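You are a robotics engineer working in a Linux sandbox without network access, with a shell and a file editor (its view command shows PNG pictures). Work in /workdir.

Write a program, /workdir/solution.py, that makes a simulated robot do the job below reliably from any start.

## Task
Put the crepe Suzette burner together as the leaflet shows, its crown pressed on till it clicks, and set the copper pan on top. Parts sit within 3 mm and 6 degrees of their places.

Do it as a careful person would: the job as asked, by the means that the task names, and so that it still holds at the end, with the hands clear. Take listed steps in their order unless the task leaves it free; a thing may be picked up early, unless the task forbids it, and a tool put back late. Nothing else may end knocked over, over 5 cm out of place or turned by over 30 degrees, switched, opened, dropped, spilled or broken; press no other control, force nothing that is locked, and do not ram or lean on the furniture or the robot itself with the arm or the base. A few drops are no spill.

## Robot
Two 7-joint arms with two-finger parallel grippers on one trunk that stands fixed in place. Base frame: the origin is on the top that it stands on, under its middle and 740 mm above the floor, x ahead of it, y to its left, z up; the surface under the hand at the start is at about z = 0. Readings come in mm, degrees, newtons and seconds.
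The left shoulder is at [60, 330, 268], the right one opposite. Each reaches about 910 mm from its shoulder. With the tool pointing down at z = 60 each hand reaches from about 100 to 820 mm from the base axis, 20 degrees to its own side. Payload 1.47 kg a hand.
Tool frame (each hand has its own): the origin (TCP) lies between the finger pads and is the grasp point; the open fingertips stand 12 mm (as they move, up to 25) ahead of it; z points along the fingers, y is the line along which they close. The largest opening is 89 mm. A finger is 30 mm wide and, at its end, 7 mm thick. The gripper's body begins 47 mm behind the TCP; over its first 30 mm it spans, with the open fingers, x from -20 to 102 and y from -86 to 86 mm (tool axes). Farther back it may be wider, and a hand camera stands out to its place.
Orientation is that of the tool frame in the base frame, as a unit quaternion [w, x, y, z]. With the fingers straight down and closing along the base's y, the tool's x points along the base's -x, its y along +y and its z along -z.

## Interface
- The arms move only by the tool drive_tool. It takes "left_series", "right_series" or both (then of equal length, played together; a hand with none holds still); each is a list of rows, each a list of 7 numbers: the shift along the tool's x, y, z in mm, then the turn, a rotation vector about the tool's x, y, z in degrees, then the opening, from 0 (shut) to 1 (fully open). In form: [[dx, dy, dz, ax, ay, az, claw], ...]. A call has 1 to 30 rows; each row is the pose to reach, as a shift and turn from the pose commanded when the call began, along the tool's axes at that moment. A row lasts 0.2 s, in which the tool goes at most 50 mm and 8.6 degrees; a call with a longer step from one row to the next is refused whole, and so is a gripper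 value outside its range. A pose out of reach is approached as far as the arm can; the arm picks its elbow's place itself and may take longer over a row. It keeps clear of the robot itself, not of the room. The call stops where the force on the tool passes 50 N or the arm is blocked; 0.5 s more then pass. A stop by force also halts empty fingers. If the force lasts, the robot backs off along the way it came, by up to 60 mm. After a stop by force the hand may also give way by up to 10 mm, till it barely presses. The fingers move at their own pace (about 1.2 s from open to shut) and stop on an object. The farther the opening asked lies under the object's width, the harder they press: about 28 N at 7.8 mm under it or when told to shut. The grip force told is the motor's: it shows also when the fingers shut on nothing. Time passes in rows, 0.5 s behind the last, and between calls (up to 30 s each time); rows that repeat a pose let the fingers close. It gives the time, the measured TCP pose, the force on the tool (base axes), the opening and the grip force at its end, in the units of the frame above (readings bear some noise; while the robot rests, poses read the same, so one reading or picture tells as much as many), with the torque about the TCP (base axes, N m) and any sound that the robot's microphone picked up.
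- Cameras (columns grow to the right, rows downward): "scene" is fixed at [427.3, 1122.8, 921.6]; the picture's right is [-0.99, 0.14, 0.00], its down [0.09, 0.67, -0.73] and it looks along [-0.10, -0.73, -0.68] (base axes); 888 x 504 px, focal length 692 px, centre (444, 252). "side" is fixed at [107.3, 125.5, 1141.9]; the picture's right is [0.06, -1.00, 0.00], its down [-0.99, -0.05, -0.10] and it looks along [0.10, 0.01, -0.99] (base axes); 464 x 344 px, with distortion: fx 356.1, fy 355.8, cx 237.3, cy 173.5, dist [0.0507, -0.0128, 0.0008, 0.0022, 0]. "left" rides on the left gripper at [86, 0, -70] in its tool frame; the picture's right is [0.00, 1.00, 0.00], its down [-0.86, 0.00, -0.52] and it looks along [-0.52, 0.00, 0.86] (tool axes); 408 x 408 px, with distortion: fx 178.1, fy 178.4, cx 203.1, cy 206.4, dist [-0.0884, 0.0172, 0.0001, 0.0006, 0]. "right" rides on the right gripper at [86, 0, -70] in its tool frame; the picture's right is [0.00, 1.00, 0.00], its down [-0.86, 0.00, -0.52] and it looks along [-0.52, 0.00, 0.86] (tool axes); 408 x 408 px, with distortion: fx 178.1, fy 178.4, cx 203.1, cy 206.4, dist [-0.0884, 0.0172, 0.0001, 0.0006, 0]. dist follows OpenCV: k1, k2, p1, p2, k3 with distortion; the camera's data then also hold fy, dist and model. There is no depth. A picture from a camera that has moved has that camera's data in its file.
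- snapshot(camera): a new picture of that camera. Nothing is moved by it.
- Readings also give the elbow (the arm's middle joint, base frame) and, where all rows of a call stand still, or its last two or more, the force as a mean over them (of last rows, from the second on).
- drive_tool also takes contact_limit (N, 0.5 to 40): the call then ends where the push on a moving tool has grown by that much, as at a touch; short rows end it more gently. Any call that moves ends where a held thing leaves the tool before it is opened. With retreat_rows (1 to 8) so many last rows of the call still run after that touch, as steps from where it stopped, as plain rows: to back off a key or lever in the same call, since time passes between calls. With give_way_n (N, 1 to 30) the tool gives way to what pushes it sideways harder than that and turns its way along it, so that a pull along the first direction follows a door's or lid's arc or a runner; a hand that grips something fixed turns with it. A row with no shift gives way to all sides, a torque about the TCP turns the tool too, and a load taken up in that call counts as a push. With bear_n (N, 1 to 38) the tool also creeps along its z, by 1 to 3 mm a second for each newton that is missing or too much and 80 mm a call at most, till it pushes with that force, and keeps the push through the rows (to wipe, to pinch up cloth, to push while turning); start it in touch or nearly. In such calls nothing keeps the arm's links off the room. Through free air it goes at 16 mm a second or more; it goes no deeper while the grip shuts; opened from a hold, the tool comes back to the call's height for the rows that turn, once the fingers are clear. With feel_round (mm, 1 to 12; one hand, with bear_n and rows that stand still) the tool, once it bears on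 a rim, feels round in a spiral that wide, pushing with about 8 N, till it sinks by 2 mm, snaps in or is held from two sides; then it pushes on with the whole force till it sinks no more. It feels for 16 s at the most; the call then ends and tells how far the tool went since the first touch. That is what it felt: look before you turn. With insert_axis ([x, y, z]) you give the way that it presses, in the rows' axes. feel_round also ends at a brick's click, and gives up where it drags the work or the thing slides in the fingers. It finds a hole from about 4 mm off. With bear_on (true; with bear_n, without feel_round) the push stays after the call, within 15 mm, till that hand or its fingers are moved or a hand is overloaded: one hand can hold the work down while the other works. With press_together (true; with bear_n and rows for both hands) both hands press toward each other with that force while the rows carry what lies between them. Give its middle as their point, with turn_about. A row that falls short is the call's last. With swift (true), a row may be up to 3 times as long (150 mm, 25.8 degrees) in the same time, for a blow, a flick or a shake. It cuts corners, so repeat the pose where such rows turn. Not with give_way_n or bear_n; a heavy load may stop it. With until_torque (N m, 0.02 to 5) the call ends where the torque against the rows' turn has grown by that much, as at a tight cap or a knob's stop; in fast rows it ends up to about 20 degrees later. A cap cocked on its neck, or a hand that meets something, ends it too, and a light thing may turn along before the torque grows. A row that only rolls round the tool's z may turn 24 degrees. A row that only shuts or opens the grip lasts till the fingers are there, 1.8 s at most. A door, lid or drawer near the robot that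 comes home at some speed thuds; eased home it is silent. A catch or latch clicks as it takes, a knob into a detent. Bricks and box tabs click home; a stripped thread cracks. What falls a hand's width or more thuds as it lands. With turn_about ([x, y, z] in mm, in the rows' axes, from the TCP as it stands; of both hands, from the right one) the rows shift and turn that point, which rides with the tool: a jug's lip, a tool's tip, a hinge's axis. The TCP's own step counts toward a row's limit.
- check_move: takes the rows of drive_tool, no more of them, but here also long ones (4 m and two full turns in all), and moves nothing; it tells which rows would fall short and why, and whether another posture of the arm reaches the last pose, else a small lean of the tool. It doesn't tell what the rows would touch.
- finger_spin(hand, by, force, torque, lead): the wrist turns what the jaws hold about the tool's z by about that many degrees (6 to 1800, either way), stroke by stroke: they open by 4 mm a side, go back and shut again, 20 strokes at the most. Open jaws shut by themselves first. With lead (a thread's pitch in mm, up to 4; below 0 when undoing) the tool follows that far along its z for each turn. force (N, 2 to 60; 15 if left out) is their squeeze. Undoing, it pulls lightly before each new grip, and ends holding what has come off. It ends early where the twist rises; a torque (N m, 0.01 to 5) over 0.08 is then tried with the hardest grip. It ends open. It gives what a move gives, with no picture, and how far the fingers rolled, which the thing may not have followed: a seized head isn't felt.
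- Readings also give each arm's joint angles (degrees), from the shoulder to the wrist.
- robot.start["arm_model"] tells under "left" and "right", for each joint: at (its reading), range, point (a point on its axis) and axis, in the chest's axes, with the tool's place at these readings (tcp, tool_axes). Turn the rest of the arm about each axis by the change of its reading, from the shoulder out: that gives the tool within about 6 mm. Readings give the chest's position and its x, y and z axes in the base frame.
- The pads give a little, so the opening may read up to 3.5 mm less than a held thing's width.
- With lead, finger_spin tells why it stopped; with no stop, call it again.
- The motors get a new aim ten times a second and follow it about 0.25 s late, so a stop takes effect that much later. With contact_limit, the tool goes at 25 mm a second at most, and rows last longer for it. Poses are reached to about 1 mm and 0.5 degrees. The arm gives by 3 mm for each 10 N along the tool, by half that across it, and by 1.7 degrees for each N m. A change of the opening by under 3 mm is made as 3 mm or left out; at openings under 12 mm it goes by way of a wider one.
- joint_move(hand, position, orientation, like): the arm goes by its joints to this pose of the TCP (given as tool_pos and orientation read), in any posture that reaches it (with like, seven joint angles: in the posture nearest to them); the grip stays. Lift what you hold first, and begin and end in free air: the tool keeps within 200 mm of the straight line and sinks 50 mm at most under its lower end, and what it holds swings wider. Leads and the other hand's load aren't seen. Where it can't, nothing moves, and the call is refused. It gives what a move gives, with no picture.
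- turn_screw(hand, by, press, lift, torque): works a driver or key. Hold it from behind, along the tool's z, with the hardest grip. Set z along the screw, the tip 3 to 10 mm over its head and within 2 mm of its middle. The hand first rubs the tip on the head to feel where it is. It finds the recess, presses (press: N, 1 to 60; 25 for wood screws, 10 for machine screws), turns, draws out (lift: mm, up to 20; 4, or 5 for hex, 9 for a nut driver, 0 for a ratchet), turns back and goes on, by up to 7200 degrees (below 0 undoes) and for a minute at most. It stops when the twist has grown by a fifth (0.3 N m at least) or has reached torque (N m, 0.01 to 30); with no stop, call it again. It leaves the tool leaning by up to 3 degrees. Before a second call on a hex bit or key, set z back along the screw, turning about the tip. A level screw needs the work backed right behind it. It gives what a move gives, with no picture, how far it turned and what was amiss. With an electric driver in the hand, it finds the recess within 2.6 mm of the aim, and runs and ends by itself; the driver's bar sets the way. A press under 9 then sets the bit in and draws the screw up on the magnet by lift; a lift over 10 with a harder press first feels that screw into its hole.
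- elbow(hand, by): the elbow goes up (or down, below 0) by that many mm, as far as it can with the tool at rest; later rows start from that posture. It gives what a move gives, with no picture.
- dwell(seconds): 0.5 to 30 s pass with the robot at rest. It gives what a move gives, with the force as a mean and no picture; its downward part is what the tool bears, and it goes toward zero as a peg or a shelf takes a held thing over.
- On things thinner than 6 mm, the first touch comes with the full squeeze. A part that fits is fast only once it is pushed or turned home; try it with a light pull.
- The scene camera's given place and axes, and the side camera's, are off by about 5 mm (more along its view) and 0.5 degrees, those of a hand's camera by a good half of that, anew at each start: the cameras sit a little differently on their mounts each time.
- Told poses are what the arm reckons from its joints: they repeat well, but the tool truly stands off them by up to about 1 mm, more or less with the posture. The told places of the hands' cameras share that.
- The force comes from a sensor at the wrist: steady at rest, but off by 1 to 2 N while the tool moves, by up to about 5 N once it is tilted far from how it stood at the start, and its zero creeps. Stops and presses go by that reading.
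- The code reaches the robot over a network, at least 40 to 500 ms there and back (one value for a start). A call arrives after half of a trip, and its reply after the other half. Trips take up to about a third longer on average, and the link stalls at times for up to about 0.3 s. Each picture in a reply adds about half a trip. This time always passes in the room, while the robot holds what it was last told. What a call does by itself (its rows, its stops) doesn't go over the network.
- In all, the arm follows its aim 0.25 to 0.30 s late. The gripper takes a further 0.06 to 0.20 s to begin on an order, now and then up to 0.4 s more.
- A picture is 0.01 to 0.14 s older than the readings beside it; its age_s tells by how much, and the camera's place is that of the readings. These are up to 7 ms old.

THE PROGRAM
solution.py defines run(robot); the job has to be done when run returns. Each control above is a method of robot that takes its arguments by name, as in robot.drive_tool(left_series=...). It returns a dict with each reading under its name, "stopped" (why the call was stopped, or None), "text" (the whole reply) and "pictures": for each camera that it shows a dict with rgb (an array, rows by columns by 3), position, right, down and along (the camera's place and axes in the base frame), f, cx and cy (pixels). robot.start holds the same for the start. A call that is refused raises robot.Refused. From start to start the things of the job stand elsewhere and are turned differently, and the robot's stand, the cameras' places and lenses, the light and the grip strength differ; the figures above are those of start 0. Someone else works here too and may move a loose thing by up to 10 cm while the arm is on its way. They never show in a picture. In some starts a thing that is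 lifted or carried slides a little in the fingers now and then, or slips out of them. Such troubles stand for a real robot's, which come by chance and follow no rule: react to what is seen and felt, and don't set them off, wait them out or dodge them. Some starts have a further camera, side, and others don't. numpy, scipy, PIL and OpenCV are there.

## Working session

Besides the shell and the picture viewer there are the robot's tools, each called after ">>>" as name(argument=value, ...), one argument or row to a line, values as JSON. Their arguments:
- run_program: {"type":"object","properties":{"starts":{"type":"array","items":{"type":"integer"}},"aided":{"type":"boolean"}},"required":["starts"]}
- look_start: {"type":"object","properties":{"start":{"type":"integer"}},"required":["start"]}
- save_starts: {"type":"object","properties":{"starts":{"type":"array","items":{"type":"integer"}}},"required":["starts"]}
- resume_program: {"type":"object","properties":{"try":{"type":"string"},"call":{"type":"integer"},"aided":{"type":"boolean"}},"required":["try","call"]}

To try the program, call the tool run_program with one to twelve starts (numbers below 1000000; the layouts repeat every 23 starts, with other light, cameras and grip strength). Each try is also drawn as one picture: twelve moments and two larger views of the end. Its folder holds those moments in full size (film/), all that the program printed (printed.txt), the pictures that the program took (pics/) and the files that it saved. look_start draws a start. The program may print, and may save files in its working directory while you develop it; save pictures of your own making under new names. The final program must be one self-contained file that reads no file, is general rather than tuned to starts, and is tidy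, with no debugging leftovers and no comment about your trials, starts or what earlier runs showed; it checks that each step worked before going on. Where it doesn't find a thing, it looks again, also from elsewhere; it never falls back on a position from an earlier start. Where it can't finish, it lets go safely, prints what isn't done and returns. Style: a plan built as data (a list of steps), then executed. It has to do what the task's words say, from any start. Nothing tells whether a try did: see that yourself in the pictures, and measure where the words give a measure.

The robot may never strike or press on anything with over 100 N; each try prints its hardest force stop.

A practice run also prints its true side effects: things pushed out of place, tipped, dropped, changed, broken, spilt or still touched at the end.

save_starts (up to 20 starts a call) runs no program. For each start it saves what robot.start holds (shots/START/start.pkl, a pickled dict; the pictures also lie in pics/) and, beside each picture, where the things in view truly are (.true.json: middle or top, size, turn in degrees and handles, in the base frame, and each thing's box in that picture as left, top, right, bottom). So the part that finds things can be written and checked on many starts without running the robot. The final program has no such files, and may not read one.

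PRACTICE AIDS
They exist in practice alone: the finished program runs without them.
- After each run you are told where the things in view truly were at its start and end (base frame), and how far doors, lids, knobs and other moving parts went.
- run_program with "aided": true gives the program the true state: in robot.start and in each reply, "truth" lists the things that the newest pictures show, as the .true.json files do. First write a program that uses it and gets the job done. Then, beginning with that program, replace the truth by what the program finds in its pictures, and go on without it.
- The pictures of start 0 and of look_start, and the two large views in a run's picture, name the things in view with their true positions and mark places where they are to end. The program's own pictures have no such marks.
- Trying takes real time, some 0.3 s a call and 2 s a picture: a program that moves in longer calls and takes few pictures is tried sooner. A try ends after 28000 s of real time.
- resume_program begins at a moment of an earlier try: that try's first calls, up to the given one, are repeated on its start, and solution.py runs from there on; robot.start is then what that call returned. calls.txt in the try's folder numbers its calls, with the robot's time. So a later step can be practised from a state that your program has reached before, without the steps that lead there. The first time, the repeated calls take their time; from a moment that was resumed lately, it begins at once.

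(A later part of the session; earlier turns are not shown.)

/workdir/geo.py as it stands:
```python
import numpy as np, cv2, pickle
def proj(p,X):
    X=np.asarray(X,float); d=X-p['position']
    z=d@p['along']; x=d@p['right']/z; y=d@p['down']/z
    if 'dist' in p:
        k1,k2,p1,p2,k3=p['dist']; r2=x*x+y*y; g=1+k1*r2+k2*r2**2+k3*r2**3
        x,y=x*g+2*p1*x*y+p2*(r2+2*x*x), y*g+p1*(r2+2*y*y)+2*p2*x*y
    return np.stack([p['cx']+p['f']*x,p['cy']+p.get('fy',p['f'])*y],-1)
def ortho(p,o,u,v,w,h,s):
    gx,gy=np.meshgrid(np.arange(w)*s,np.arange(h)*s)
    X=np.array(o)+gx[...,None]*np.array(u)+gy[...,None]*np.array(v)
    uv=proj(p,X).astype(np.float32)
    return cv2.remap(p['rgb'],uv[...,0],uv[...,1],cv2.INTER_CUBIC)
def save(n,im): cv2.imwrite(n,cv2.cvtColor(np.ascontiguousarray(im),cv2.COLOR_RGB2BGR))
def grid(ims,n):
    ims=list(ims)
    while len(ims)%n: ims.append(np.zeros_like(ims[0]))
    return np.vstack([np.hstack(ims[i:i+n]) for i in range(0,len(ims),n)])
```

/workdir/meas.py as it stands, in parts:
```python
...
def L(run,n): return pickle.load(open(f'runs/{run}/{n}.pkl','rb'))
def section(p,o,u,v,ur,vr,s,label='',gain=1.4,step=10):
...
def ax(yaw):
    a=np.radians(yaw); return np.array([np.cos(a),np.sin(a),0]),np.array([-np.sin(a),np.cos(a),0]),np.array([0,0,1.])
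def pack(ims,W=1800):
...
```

```bash
cd /workdir && cut -c1-210 runs/009_start22/log.txt | sed 's/ None//; s/ {}//; s/, /,/g' | head -120
```

```text
jm to [-55.0,-45.0,0.0,135.0,0.0,90.0,0.0] from [76.0,-36.0,-54.0,129.0,-29.0,76.0,-145.0] clear 121.07
   t 3.8 dq 1.6 err [0.1,-0.11,-0.11] F [0.2,-0.2,0.0] gap 88.8
jm to [-55.0,-45.0,0.0,135.0,0.0,90.0,0.0] from [83.0,-22.0,-52.0,125.0,-18.0,70.0,-140.0] clear 121.26
   t 7.5 dq 1.3 err [-0.3,-0.39,-0.11] F [0.4,0.2,0.1] gap 88.8
===== fuel cup left 1.47 tilt 15.0
glide grip t 9.8 err [0.1,0.0,0.0] [0.0,0.0,-0.26] F [0.3,-0.1,0.1] M [0.01,0.04,-0.02] gap 70.0 0.0 [-53.0,-45.0,-1.0,135.0,-1.0,90.0,1.0]
jm to [-46.0,-29.0,-1.0,156.0,-0.0,68.0,2.0] from [-53.0,-45.0,-1.0,135.0,-1.0,90.0,1.0] clear 92.27
   t 11.2 dq 2.12 err [0.56,0.25,-0.7] F [0.2,-0.3,0.0] gap 70.0
glide  t 12.9 err [-0.64,-0.35,0.7] [0.2,0.24,0.25] F [0.3,-0.3,0.2] M [0.03,0.01,-0.01] gap 70.0 0.0 [-48.0,-21.0,0.0,162.0,1.0,54.0,2.0]
glide  t 16.1 err [-0.04,0.25,-0.1] [0.07,0.09,-0.25] F [0.4,0.0,0.4] M [-0.01,0.02,-0.01] gap 70.0 0.0 [-48.0,-11.0,0.0,164.0,1.0,42.0,2.0]
glide grip t 18.4 err [0.1,0.1,0.2] [0.0,0.0,0.0] F [0.3,-0.1,0.4] M [0.01,0.01,-0.01] gap 49.6 27.2 [-48.0,-11.0,0.0,164.0,1.0,42.0,2.0]
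glide  t 21.2 err [-0.34,0.25,-0.2] [-0.08,-0.01,0.14] F [0.0,-0.1,-0.8] M [-0.02,-0.02,0.0] gap 49.6 27.2 [-47.0,-29.0,-1.0,156.0,0.0,68.0,2.0]
jm to [53.0,-20.0,3.0,150.0,3.0,65.0,6.0] from [-47.0,-29.0,-1.0,156.0,0.0,68.0,2.0] clear 56.73
   t 24.3 dq 1.28 err [0.13,-0.07,-0.2] F [0.9,0.1,-0.8] gap 49.6
glide  t 26.1 err [-0.47,0.03,0.2] [0.1,-0.01,-0.05] F [0.1,0.0,-0.4] M [-0.02,0.0,-0.01] gap 49.6 27.5 [51.0,-11.0,5.0,155.0,4.0,51.0,5.0]
glide  t 27.2 err [0.73,-0.07,0.2] [0.1,-0.01,-0.05] F [0.4,0.0,-0.5] M [-0.01,0.04,-0.01] gap 49.6 27.5 [51.0,-11.0,5.0,154.0,4.0,51.0,5.0]
glide  t 28.3 err [-0.27,0.03,0.1] [0.1,-0.01,-0.05] F [0.4,0.2,-0.6] M [-0.04,0.05,0.0] gap 49.6 27.8 [51.0,-11.0,5.0,155.0,4.0,51.0,5.0]
glide insert t 30.4 err [0.03,-0.57,5.2] [0.1,-0.01,-0.05] F [0.0,0.4,0.8] M [-0.02,0.01,0.0] gap 49.6 27.2 stopped in row 6 (left hand): the force on the tool changed by as much as was asked; the comma
glide grip t 32.1 err [0.0,0.0,0.0] [0.0,0.0,0.0] F [0.2,0.1,0.0] M [-0.04,0.02,0.0] gap 61.6 0.0 [51.0,-8.0,5.0,155.0,4.0,48.0,5.0]
glide  t 34.0 err [-0.67,1.03,-0.2] [0.1,-0.01,-0.05] F [0.4,0.2,0.0] M [-0.04,0.05,0.0] gap 61.6 0.1 [50.0,-23.0,5.0,147.0,4.0,71.0,5.0]
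[('burner base',[205.0,101.0,36.0],-108.0,0,[0.0,72.0]),('fuel cup',[205.0,101.0,42.0],-79.0,0,[24.0,60.0])]
===== wick block right 0.48 tilt 0.0
jm to [-55.0,-45.0,0.0,135.0,0.0,90.0,0.0] from [50.0,-23.0,5.0,147.0,4.0,71.0,5.0] clear 120.05
   t 37.5 dq 1.4 err [-0.1,-0.41,-0.01] F [0.4,-0.2,0.2] gap 61.6
glide grip t 39.4 err [0.1,-0.1,-0.1] [0.05,0.1,-0.15] F [0.2,0.2,0.0] M [-0.03,0.03,0.0] gap 33.6 0.1 [-54.0,-45.0,-1.0,135.0,-1.0,90.0,0.0]
jm to [-1.0,-11.0,-1.0,100.0,-0.0,91.0,-1.0] from [-54.0,-45.0,-1.0,135.0,-1.0,90.0,0.0] clear 123.13
   t 41.4 dq 0.7 err [0.98,1.06,0.28] F [-0.4,-0.1,0.4] gap 33.6
jm to [52.0,43.0,-0.0,64.0,0.0,72.0,-3.0] from [-2.0,-11.0,0.0,99.0,-0.0,91.0,-1.0] clear 46.05
   t 44.2 dq 0.41 err [0.6,-0.5,0.93] F [-0.2,-0.2,0.5] gap 33.6
glide  t 47.0 err [-0.4,0.1,-0.77] [0.0,-0.26,-0.18] F [-0.3,0.1,0.1] M [-0.01,-0.04,0.01] gap 33.6 0.1 [52.0,46.0,0.0,70.0,-0.0,64.0,-3.0]
glide  t 50.1 err [0.0,0.1,0.23] [0.0,-0.26,-0.18] F [-0.1,-0.1,0.3] M [0.03,-0.02,0.0] gap 33.6 0.1 [52.0,50.0,0.0,72.0,-0.0,59.0,-3.0]
glide grip t 52.0 err [-0.2,0.0,0.0] [-0.42,0.3,0.0] F [-0.1,0.3,0.5] M [-0.02,0.01,0.01] gap 14.0 28.1 [52.0,49.0,0.0,72.0,-1.0,58.0,-3.0]
glide  t 54.7 err [0.4,-0.1,-0.07] [-0.0,0.26,0.33] F [-0.1,0.4,-0.2] M [-0.05,-0.02,0.01] gap 14.0 27.7 [51.0,43.0,1.0,65.0,-1.0,72.0,-3.0]
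jm to [71.0,2.0,-0.0,127.0,0.0,51.0,-1.0] from [51.0,43.0,1.0,65.0,-1.0,72.0,-3.0] clear 79.77
   t 57.2 dq 4.1 err [-0.5,-0.4,0.03] F [-0.1,0.2,0.2] gap 14.0
glide  t 58.7 err [0.0,0.3,0.23] [-0.09,-0.07,-0.34] F [-0.4,0.4,0.3] M [-0.05,-0.07,0.0] gap 14.0 27.7 [67.0,5.0,4.0,129.0,-1.0,46.0,-0.0]
glide  t 59.8 err [0.1,0.3,0.33] [-0.09,-0.07,0.23] F [-0.3,0.3,0.1] M [-0.04,-0.05,0.0] gap 14.0 27.5 [67.0,5.0,4.0,129.0,-1.0,46.0,0.0]
glide  t 61.0 err [0.2,0.3,0.23] [0.39,-0.14,-0.34] F [-0.1,0.1,0.0] M [-0.02,-0.03,0.0] gap 14.0 27.8 [67.0,5.0,4.0,129.0,0.0,46.0,-1.0]
glide insert t 64.1 err [0.1,0.7,3.23] [-0.09,-0.07,0.23] F [-0.6,0.2,1.0] M [-0.07,-0.11,0.01] gap 14.0 28.1 stopped in row 10 (right hand): the force on the tool changed by as much as was asked; the c
glide grip t 65.9 err [0.0,0.0,0.0] [0.0,0.0,0.0] F [-0.6,0.5,0.5] M [-0.08,-0.1,0.0] gap 25.6 0.1 [67.0,10.0,5.0,131.0,-1.0,40.0,1.0]
glide  t 67.8 err [0.1,-0.3,0.03] [-0.09,-0.07,0.23] F [-0.2,0.5,0.3] M [-0.07,-0.05,0.01] gap 25.6 0.0 [66.0,-0.0,6.0,124.0,-0.0,56.0,-0.0]
[('burner base',[205.0,101.0,36.0],-108.0,0,[0.0,72.0]),('wick block',[205.0,101.0,55.0],-108.0,0,[28.0,82.0])]
===== burner crown left 0.81 tilt 0.0
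jm to [-55.0,-45.0,0.0,135.0,0.0,90.0,0.0] from [66.0,-0.0,6.0,124.0,-0.0,56.0,-0.0] clear 80.46
   t 71.4 dq 1.4 err [-0.2,0.11,0.69] F [-0.4,0.3,0.3] gap 25.6
glide grip t 72.9 err [-0.2,0.3,-0.3] [0.05,-0.1,0.1] F [0.5,0.0,-0.2] M [-0.02,0.07,-0.01] gap 77.6 0.1 [-54.0,-45.0,-1.0,135.0,-1.0,90.0,1.0]
jm to [-18.0,-12.0,-0.0,146.0,-0.0,46.0,42.0] from [-54.0,-45.0,-1.0,135.0,-1.0,90.0,1.0] clear 81.02
   t 74.7 dq 0.5 err [0.3,-0.8,-0.1] F [0.4,-0.2,-0.3] gap 77.6
glide  t 76.5 err [-0.4,1.3,0.8] [-0.04,-0.16,-0.1] F [0.2,0.1,0.1] M [-0.02,0.01,0.0] gap 77.6 0.0 [-19.0,-3.0,0.0,150.0,0.0,34.0,41.0]
glide  t 79.7 err [0.0,-0.2,-0.4] [-0.23,0.4,0.41] F [-0.1,-0.4,0.1] M [0.06,-0.03,-0.01] gap 77.6 0.1 [-18.0,6.0,0.0,151.0,-0.0,23.0,42.0]
glide grip t 81.4 err [0.2,-0.1,0.1] [0.0,0.0,-0.16] F [-0.3,0.0,0.2] M [0.0,-0.03,-0.01] gap 57.6 27.9 [-18.0,6.0,0.0,151.0,-0.0,23.0,42.0]
glide  t 84.2 err [0.0,-0.4,-0.3] [-0.1,-0.06,-0.1] F [0.1,0.2,-0.4] M [-0.03,0.0,-0.01] gap 57.6 27.2 [-18.0,-12.0,-0.0,146.0,0.0,45.0,42.0]
jm to [58.0,-34.0,0.0,163.0,-0.0,50.0,-5.0] from [-18.0,-12.0,-0.0,146.0,0.0,45.0,42.0] clear 57.16
   t 87.1 dq 1.1 err [-0.4,-0.2,-0.3] F [0.1,0.3,-0.3] gap 57.6
glide  t 88.5 err [0.3,0.8,-0.3] [0.0,0.0,-0.07] F [0.3,0.1,-0.4] M [-0.03,0.02,-0.02] gap 57.6 27.0 [56.0,-30.0,1.0,165.0,1.0,45.0,-6.0]
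glide  t 89.6 err [0.0,-0.2,0.7] [0.0,0.0,-0.07] F [0.3,0.2,-0.4] M [-0.03,0.03,0.0] gap 57.6 27.9 [56.0,-30.0,1.0,165.0,1.0,45.0,-6.0]
glide  t 90.7 err [0.3,-0.1,-0.4] [0.0,0.0,-0.07] F [0.1,0.2,-0.5] M [-0.04,0.0,-0.01] gap 57.6 27.3 [56.0,-30.0,1.0,165.0,1.0,45.0,-6.0]
glide insert t 93.8 err [0.2,-0.9,3.6] [-0.04,0.16,-0.07] F [-0.3,0.4,1.5] M [-0.02,0.0,-0.01] gap 57.6 27.3 stopped in row 10 (left hand): the force on the tool changed by as much as was asked; the com
glide press t 98.0 err [1.6,-3.2,-20.6] [-0.04,0.16,0.0] F [-5.2,4.9,27.9] M [0.17,0.1,-0.03] gap 57.2 26.3 [56.0,-17.0,2.0,168.0,1.0,28.0,-6.0] {'heard': 'snap'}
time: 98.0
left_tool_pos: [206.8,96.9,53.7]
left_orientation: [0.002,0.853,-0.522,0.002]
left_force: [-5.2,4.9,27.9]
left_mean force: [-4.0,3.69,22.24]
left_torque: [0.17,0.1,-0.03]
left_finger_gap: 57.2
left_grip_force: 26.3
left_joint angles: [56.1,-16.7,1.9,168.1,1.3,28.2,-6.1]
left_elbow: [40.1,356.9,563.9]
right_tool_pos: [202.2,-533.5,343.4]
right_orientation: [0.0,0.887,-0.462,-0.001]
right_force: [-0.5,0.1,0.1]
right_mean force: [-0.43,0.32,0.03]
right_torque: [-0.01,-0.07,0.01]
right_finger_gap: 25.6
right_grip_force: 0.1
right_joint angles: [-53.5,-44.9
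glide grip t 100.6 err [-0.1,0.1,0.1] [0.06,0.1,0.1] F [0.1,0.0,0.0] M [-0.01,0.0,-0.02] gap 70.0 0.0 [56.0,-17.0,2.0,168.0,1.0,28.0,-6.0]
glide  t 102.5 err [-1.5,2.7,-11.6] [-0.12,-0.2,-0.07] F [0.0,0.0,-0.2] M [-0.02,-0.02,-0.01] gap 70.0 0.1 [56.0,-36.0,2.0,162.0,2.0,55.0,-7.0]
[('burner base',[205.0,101.0,36.0],-108.0,0,[0.0,72.0]),('burner crown',[205.0,101.0,57.0],-62.0,0,[50.0,64.0])]
===== flame regulator right 0.33 tilt 0.0
jm to [-55.0,-45.0,0.0,135.0,0.0,90.0,0.0] from [56.0,-36.0,2.0,162.0,2.0,55.0,-7.0] clear 86.78
   t 105.9 dq 1.6 err [0.0,0.29,0.09] F [0.1,0.2,-0.2] gap 70.4
glide grip t 107.2 err [0.1,0.0,0.0] [-0.26,-0.25,0.0] F [-0.5,0.2,-0.1] M [-0.03,-0.08,0.0] gap 35.6 0.1 [-54.0,-45.0,-1.0,135.0,-1.0,90.0,1.0]
jm to [45.0,1.0,0.0,132.0,-0.0,47.0,53.0] from [-54.0,-45.0,-1.0,135.0,-1.0,90.0,1.0] clear 100.72
   t 110.2 dq 7.0 err [0.09,0.39,0.01] F [-0.4,0.1,0.2] gap 35.6
glide  t 111.9 err [-0.51,-0.51,0.21] [0.12,0.11,0.02] F [-0.2,0.3,0.0] M [-0.03,-0.02,0.02] gap 35.6 0.0 [38.0,8.0,7.0,135.0,-2.0,37.0,54.0]
glide  t 115.1 err [0.39,0.09,-0.09] [0.24,0.1,0.02] F [-0.3,0.0,-0.2] M [0.01,-0.06,0.01] gap 35.6 0.0 [44.0,15.0,1.0,136.0,-1.0,29.0,54.0]
glide grip t 116.8 err [0.0,0.0,0.0] [0.0,0.0,0.0] F [-0.3,0.4,-0.1] M [-0.04,-0.06,0.02] gap 16.0 27.9 [44.0,15.0,1.0,136.0,-1.0,29.0,54.0]
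glide  t 119.5 err [-0.11,0.69,-0.09] [0.24,0.1,0.02] F [-0.2,0.0,-0.6] M [0.0,-0.01,0.0] gap 16.0 28.1 [43.0,1.0,2.0,132.0,0.0,47.0,53.0]
jm to [84.0,5.0,-0.0,126.0,0.0,49.0,102.0] from [43.0,1.0,2.0,132.0,0.0,47.0,53.0] clear 18.75
   t 121.7 dq 7.1 err [-0.39,0.5,0.11] F [-0.2,-0.1,-0.9] gap 16.0
glide  t 123.1 err [1.01,-0.4,0.01] [0.23,-0.04,0.3] F [-0.5,0.0,-0.4] M [0.0,-0.06,0.0] gap 16.0 28.2 [77.0,7.0,7.0,128.0,-1.0,45.0,103.0]
glide  t 124.2 err [-0.09,-0.1,0.11] [-0.21,0.15,-0.17] F [-0.4,0.1,-0.2] M [-0.01,-0.06,0.0] gap 16.0 28.0 [77.0,8.0,7.0,127.0,-1.0,46.0,103.0]
glide  t 125.3 err [0.01,-0.3,-0.19] [0.34,-0.05,-0.17] F [-0.5,-0.1,-0.4] M [0.02,-0.07,0.0] gap 16.0 27.6 [77.0,7.0,7.0,128.0,-1.0,45.0,103.0]
glide insert t 127.8 err [-0.69,1.0,4.31] [0.23,-0.04,0.3] F [-0.3,-0.5,1.3] M [0.03,-0.08,-0.01] gap 16.0 28.5 stopped in row 8 (right hand): the force on the tool changed by as much as was asked; the 
glide grip t 129.6 err [0.0,0.0,0.0] [0.0,0.0,0.0] F [-0.6,-0.2,0.4] M [0.03,-0.09,0.01] gap 26.8 0.0 [82.0,11.0,2.0,128.0,-1.0,41.0,103.0]
glide  t 131.3 err [0.21,-0.7,0.01] [0.0,0.0,0.06] F [-0.2,-0.2,-0.2] M [0.03,-0.03,0.01] gap 26.8 0.0 [81.0,2.0,3.0,124.0,-0.0,54.0,102.0]
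[('burner base',[205.0,101.0,36.0],-108.0,0,[0.0,72.0]),('flame regulator',[159.0,116.0,72.0],-108.0,0,[65.0,80.0])]
===== wind guard left 0.06 tilt 0.0
jm to [-55.0,-45.0,0.0,135.0,0.0,90.0,0.0] from [81.0,2.0,3.0,124.0,-0.0,54.0,102.0] clear 17.39
   t 135.2 dq 1.6 err [0.0,0.31,-0.21] F [-0.3,0.0,0.0] gap 26.8
glide grip t 136.9 err [0.4,-0.2,-0.1] [0.0,0.0,0.15] F [0.0,0.1,-0.1] M [-0.02,-0.02,-0.01] gap 26.4 0.0 [-53.0,-45.0,-1.0,135.0,-1.0,90.0,1.0]
jm to [81.0,-0.0,0.0,123.0,0.0,57.0,12.0] from [-53.0,-45.0,-1.0,135.0,-1.0,90.0,1.0] clear 19.01
   t 140.6 dq 9.9 err [-0.72,-0.19,0.27] F [0.0,-0.1,0.2] gap 26.4
glide  t 142.3 err [0.78,1.01,-0.33] [-0.09,0.06,-0.1] F [0.0,0.3,0.1] M [-0.06,-0.01,-0.01] gap 26.4 0.1 [70.0,5.0,10.0,128.0,-1.0,48.0,12.0]
glide  t 145.5 err [0.18,-0.19,0.17] [-0.09,0.06,-0.1] F [0.1,0.0,0.1] M [-0.02,0.0,-0.02] gap 26.4 0.1 [70.0,11.0,10.0,130.0,-3.0,40.0,14.0]
glide grip t 147.2 err [0.0,-0.1,0.1] [0.25,-0.45,-0.0] F [-0.1,0.0,0.1] M [0.0,-0.03,-0.01] gap 0.0 20.0 [70.0,11.0,10.0,129.0,-3.0,40.0,14.0]
glide  t 150.0 err [-0.02,0.01,-0.33] [0.13,0.19,0.06] F [0.4,0.1,0.0] M [-0.03,0.05,-0.01] gap 0.0 19.7 [69.0,-0.0,12.0,123.0,-0.0,57.0,12.0]
jm to [66.0,-30.0,0.0,150.0,0.0,60.0,48.0] from [69.0,-0.0,12.0,123.0,-0.0,57.0,12.0] clear 18.59
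   t 152.0 dq 2.12 err [-0.33,0.19,0.27] F [0.5,0.0,-0.3] gap 0.0
glide  t 153.6 err [0.37,0.19,-0.13] [0.1,-0.13,-0.05] F [0.1,0.0,-0.1] M [-0.02,0.0,0.0] gap 0.0 20.4 [63.0,-27.0,2.0,154.0,1.0,53.0,47.0]
glide  t 154.7 err [0.37,0.09,0.07] [-0.02,-0.11,-0.05] F [0.1,0.2,-0.2] M [-0.03,-0.01,-0.01] gap 0.0 20.2 [63.0,-27.0,2.0,154.0,1.0,53.0,47.0]
glide  t 155.8 err [0.07,-0.61,-0.03] [0.07,0.45,0.53] F [0.5,0.0,-0.1] M [-0.02,0.06,-0.02] gap 0.0 20.3 [63.0,-27.0,3.0,154.0,1.0,53.0,47.0]
glide insert t 159.7 err [-0.53,-0.11,-0.33] [0.1,-0.13,-0.05] F [0.1,0.1,-0.1] M [-0.03,0.0,-0.01] gap 0.0 20.5 [63.0,-17.0,4.0,159.0,2.0,38.0,47.0]
glide grip t 161.5 err [0.0,0.0,0.0] [0.0,0.0,0.0] F [0.1,0.2,-0.1] M [-0.04,0.0,-0.01] gap 16.8 0.0 [63.0,-17.0,4.0,159.0,2.0,38.0,47.0]
glide  t 163.6 err [-0.03,0.79,0.37] [-0.02,-0.11,-0.05] F [0.1,0.0,-0.3] M [0.0,0.01,-0.01] gap 16.8 0.0 [63.0,-32.0,2.0,146.0,2.0,66.0,46.0]
[('burner base',[205.0,101.0,36.0],-108.0,0,[0.0,72.0])]
===== pan support left 1.67 tilt 15.0
glide grip t 165.2 err [-0.1,-0.1,-0.3] [0.11,-0.02,-0.0] F [0.1,0.2,-0.2] M [-0.03,0.0,-0.01] gap 22.0 0.1 [63.0,-32.0,2.0,146.0,1.0,66.0,46.0]
```

View /workdir/runs/009_start22/film.png

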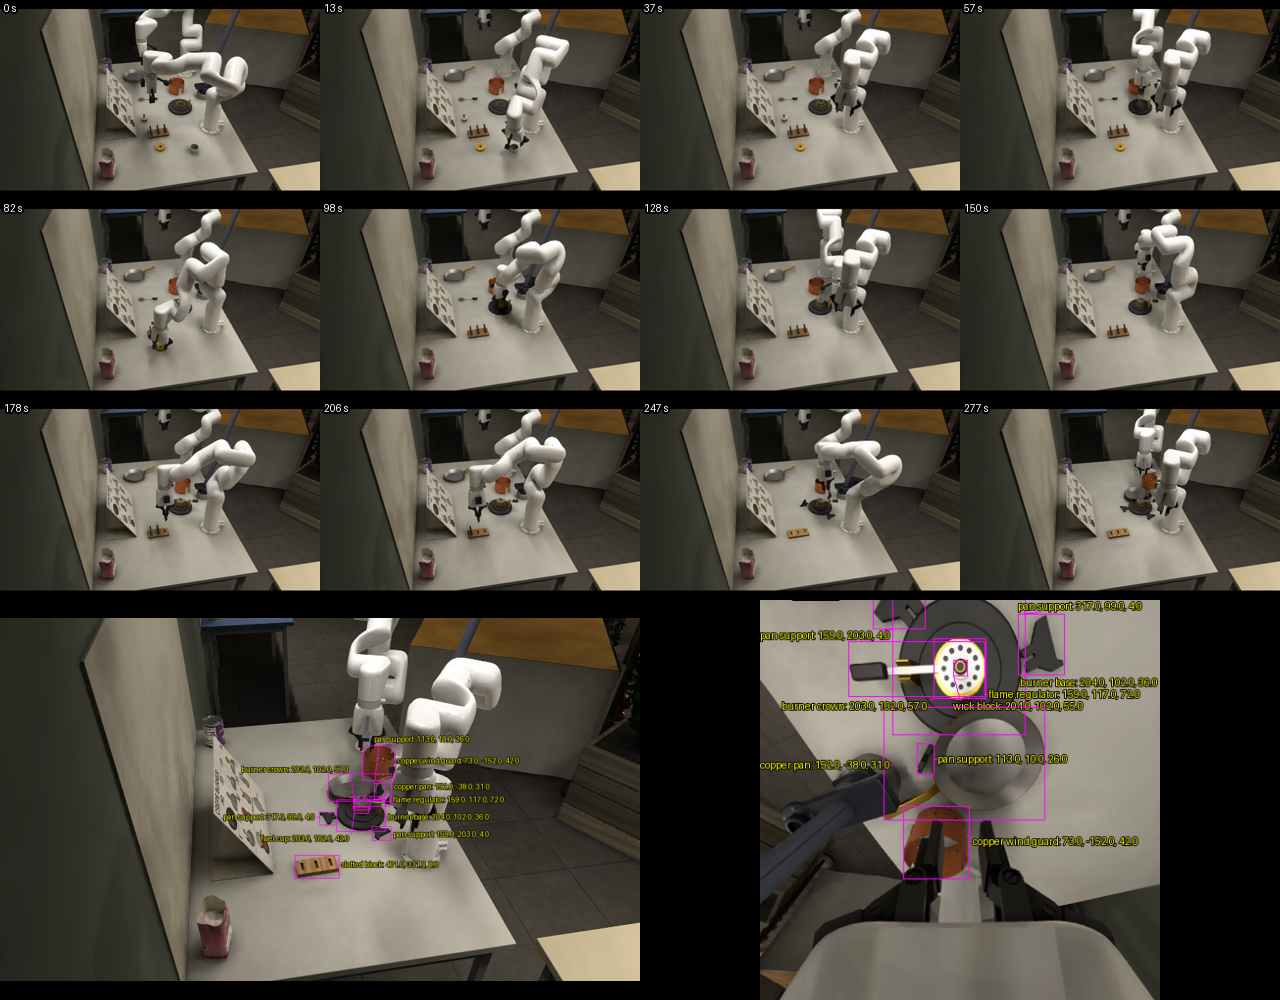

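```bash
cd /workdir && grep -m1 "insert" runs/009_start22/log.txt | grep -o "stopped.*" | cut -c1-400; sed -n '/===== copper pan/,$p' runs/009_start22/log.txt | sed 's/ None.*//; s/, /,/g' | cut -c1-150; cat > show.py <<'E'
import sys
from meas import *
run=sys.argv[1]; ims=[]
for n in sys.argv[2:]:
    p=L(run,n); im=(255*np.clip(p['rgb']/215.,0,1)**.75).astype(np.uint8); im=np.ascontiguousarray(im[:350]); cv2.putText(im,n,(5,18),0,.6,(255,0,255),2); ims.append(im)
save('v/a.png',pack(ims,1640))
E
python show.py 009_start22 4a 4b 4c 5b 5c 5d 8a 8c 8d 8e 8f 8h; python -c "
from meas import *
for n in '3h 4a 4b 4c 4d 5d 6d 8c 8d 8e 8f'.split():
    p=L('009_start22',n); print(n,p['tool'][:3,3],[(t['name'][-5:],t['centre'],t['yaw'],t['tilt']) for t in p['truth'] if t['name'].endswith({'3':'guard','4':'guard','8':'pan'}.get(n[0],'zz'))])
"
```

```text
stopped in row 6 (left hand): the force on the tool changed by as much as was asked; the commanded pose now lies on the row's line, as far along as the tool got [51.0, -8.0, 5.0, 155.0, 4.0, 48.0, 5.0] {'stopped in row 6 (left hand)': "the force on the tool changed by as much as was asked; the commanded pose now lies on the row's line, as far along as the tool got"}
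===== copper pan right 0.03 tilt 0.0
jm to [-55.0,-45.0,0.0,135.0,0.0,90.0,0.0] from [56.0,-39.0,2.0,150.0,-4.0,83.0,-20.0] clear 120.43
   t 250.5 dq 1.4 err [-0.2,0.29,0.39] F [0.2,0.0,-0.2] gap 20.0
glide grip t 251.8 err [0.1,0.0,0.0] [-0.1,0.05,-0.15] F [-0.4,-0.4,-0.1] M [0.06,-0.06,0.0] gap 36.0 0.0
jm to [-11.0,-22.0,-0.0,153.0,-0.0,49.0,-33.0] from [-53.0,-45.0,-1.0,135.0,-1.0,90.0,1.0] clear 78.03
   t 253.6 dq 0.23 err [0.37,0.05,0.02] F [-0.3,-0.4,0.3] gap 36.0
glide  t 255.4 err [-0.03,0.05,0.32] [-0.13,0.09,0.21] F [-0.5,-0.2,0.1] M [0.04,-0.09,0.02] gap 36.0 0.1
glide  t 258.5 err [-0.13,0.05,0.12] [0.38,0.42,-0.37] F [-0.2,0.0,0.2] M [0.01,-0.06,0.02] gap 36.0 0.0
glide grip t 260.2 err [0.2,-0.1,0.0] [-0.11,-0.02,0.22] F [0.0,-0.4,0.5] M [0.03,0.05,-0.06] gap 15.6 27.7
glide  t 263.0 err [-0.03,0.25,0.02] [0.13,-0.09,-0.15] F [-0.8,0.0,-2.6] M [-0.01,0.11,0.03] gap 16.0 27.6
jm to [30.0,-33.0,-0.0,165.0,-0.0,49.0,-17.0] from [-11.0,-22.0,-1.0,153.0,-0.0,49.0,-33.0] clear 20.59
   t 265.6 dq 0.71 err [0.22,-0.17,-0.21] F [0.6,-0.8,-1.5] gap 16.0
jm to [71.0,-24.0,-0.0,146.0,-0.0,58.0,-1.0] from [30.0,-34.0,0.0,165.0,0.0,48.0,-17.0] clear 42.99
   t 267.3 dq 2.8 err [0.08,1.13,1.92] F [2.0,-0.7,0.3] gap 15.6
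glide  t 268.9 err [-2.82,6.83,15.22] [-1.53,1.72,-0.75] F [-9.1,-1.2,25.5] M [-0.4,-1.44,-0.14] gap 19.2 25.8
glide  t 270.0 err [0.98,2.33,-0.58] [-1.12,1.74,-0.75] F [-6.1,3.0,21.6] M [0.17,-2.34,0.35] gap 24.8 28.3
glide  t 271.1 err [0.28,0.73,-0.58] [0.35,0.68,-0.59] F [-2.8,5.0,18.2] M [0.6,-2.36,0.7] gap 26.0 28.0
glide insert t 272.6 err [-0.62,4.93,24.62] [-2.6,1.23,-0.5] F [1.1,-1.3,5.7] M [-0.18,-1.44,-0.08] gap 21.6 27.6 stopped in row 3 (right hand): the f
glide grip t 274.4 err [-0.5,-2.6,-6.0] [2.1,-0.73,-0.09] F [-1.5,0.5,-0.2] M [0.11,-0.28,0.11] gap 28.0 2.0
glide  t 276.4 err [0.18,-0.37,-0.28] [0.28,0.2,0.39] F [-0.3,-0.2,0.0] M [0.04,-0.07,0.01] gap 26.4 0.0
[('burner base',[204.0,102.0,36.0],-108.0,0,[0.0,72.0])]
3h [110.1 131.2 173. ] [('guard', [188.0, -102.0, 42.0], -159.0, 0)]
4a [ 133.6 -122.8  194.9] [('guard', [188.0, -102.0, 42.0], -159.0, 0)]
4b [ 135.1 -121.6  134.3] [('guard', [137.0, -106.0, 42.0], -158.0, 0)]
4c [ 134.5 -122.9   84.9] [('guard', [137.0, -106.0, 42.0], -158.0, 0)]
4d [ 134.3 -122.6  194.3] [('guard', [137.0, -106.0, 42.0], -158.0, 0)]
5d [356.7 327.2 174.3] []
6d [402.  329.7 174.6] []
8c [ 376.8 -393.4   35.1] [('r pan', [437.0, -369.0, 22.0], -158.0, 0)]
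8d [ 376.7 -393.1  145. ] [('r pan', [424.0, -374.0, 96.0], -158.0, 40)]
8e [168.  -12.  197.9] [('r pan', [185.0, -6.0, 135.0], -153.0, 71)]
8f [167.2 -11.4 160.4] [('r pan', [203.0, -12.0, 108.0], -168.0, 54)]
```

View /workdir/v/a.png

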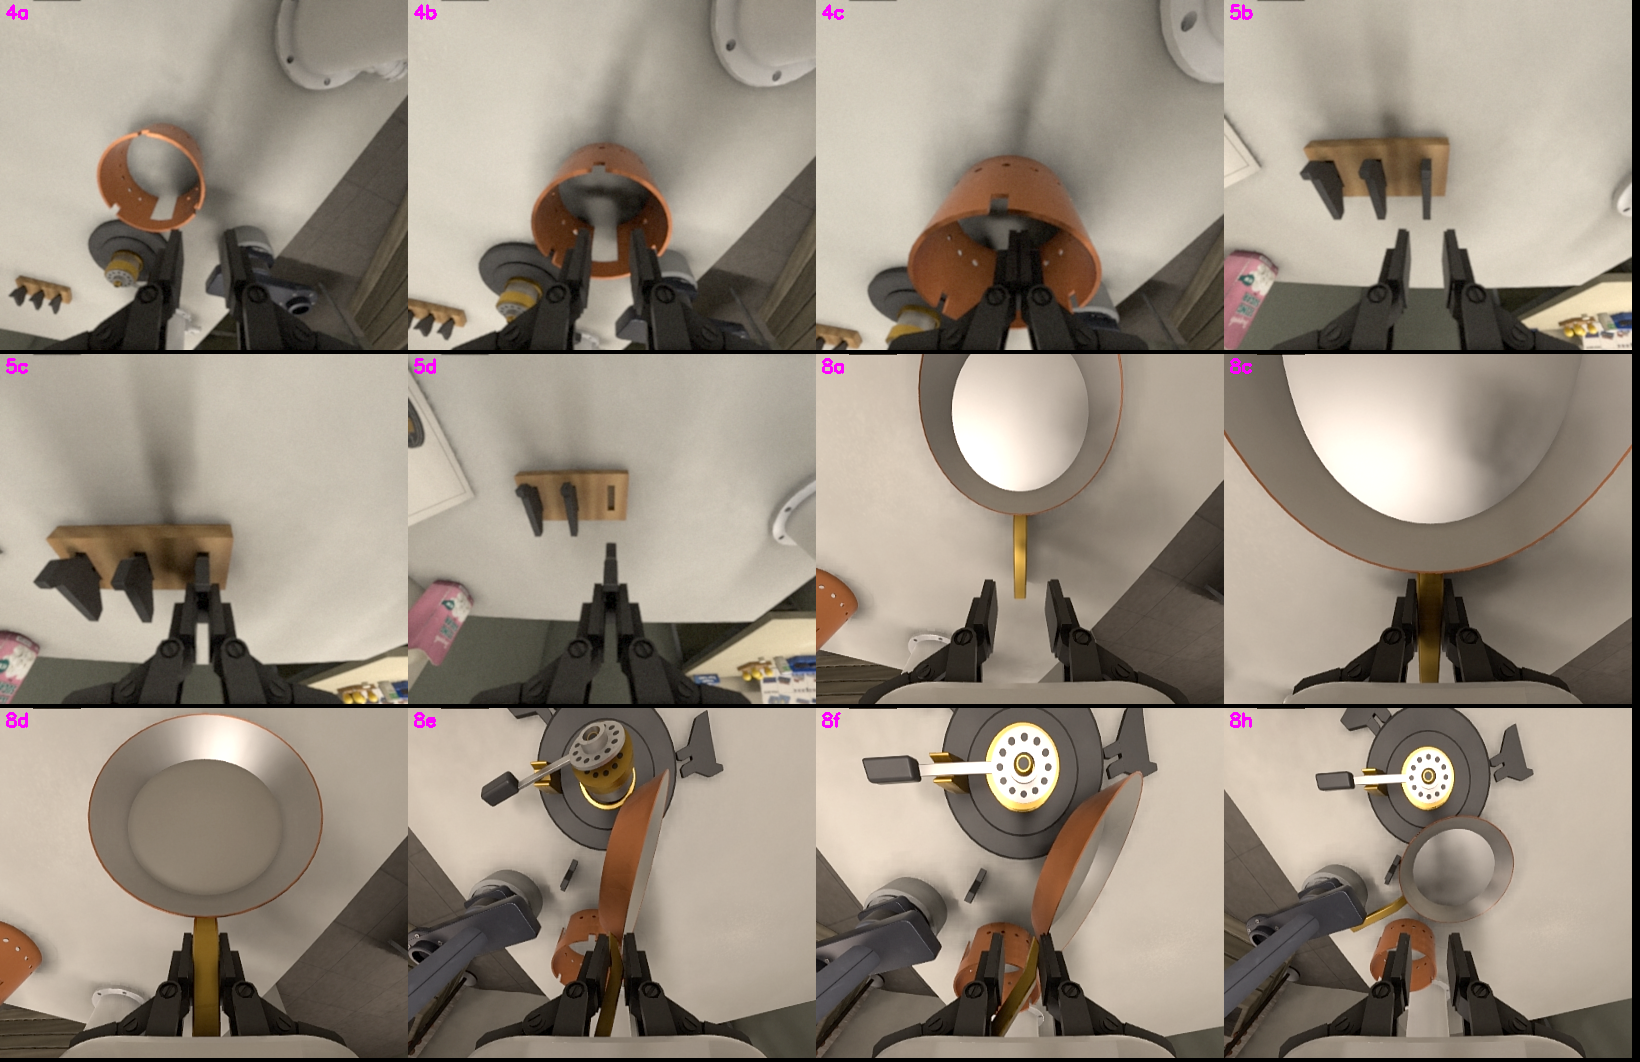

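```bash
cd /workdir
cat > m1.py <<'E'
from meas import *
ims=[]
for n in ('8f','8e','8h'):
    p=L('009_start22',n)
    for t in p['truth']:
        if t['name']=='pan support' and t['centre'][2]<6:
            u,v,w=ax(t['yaw']); ims.append(section(p,[*t['centre'][:2],8],u,v,(-42,42),(-36,36),.15,n+str(t['size']),step=5))
save('v/a.png',pack(ims,1700))
E
python m1.py
```

```text
(no output)
```

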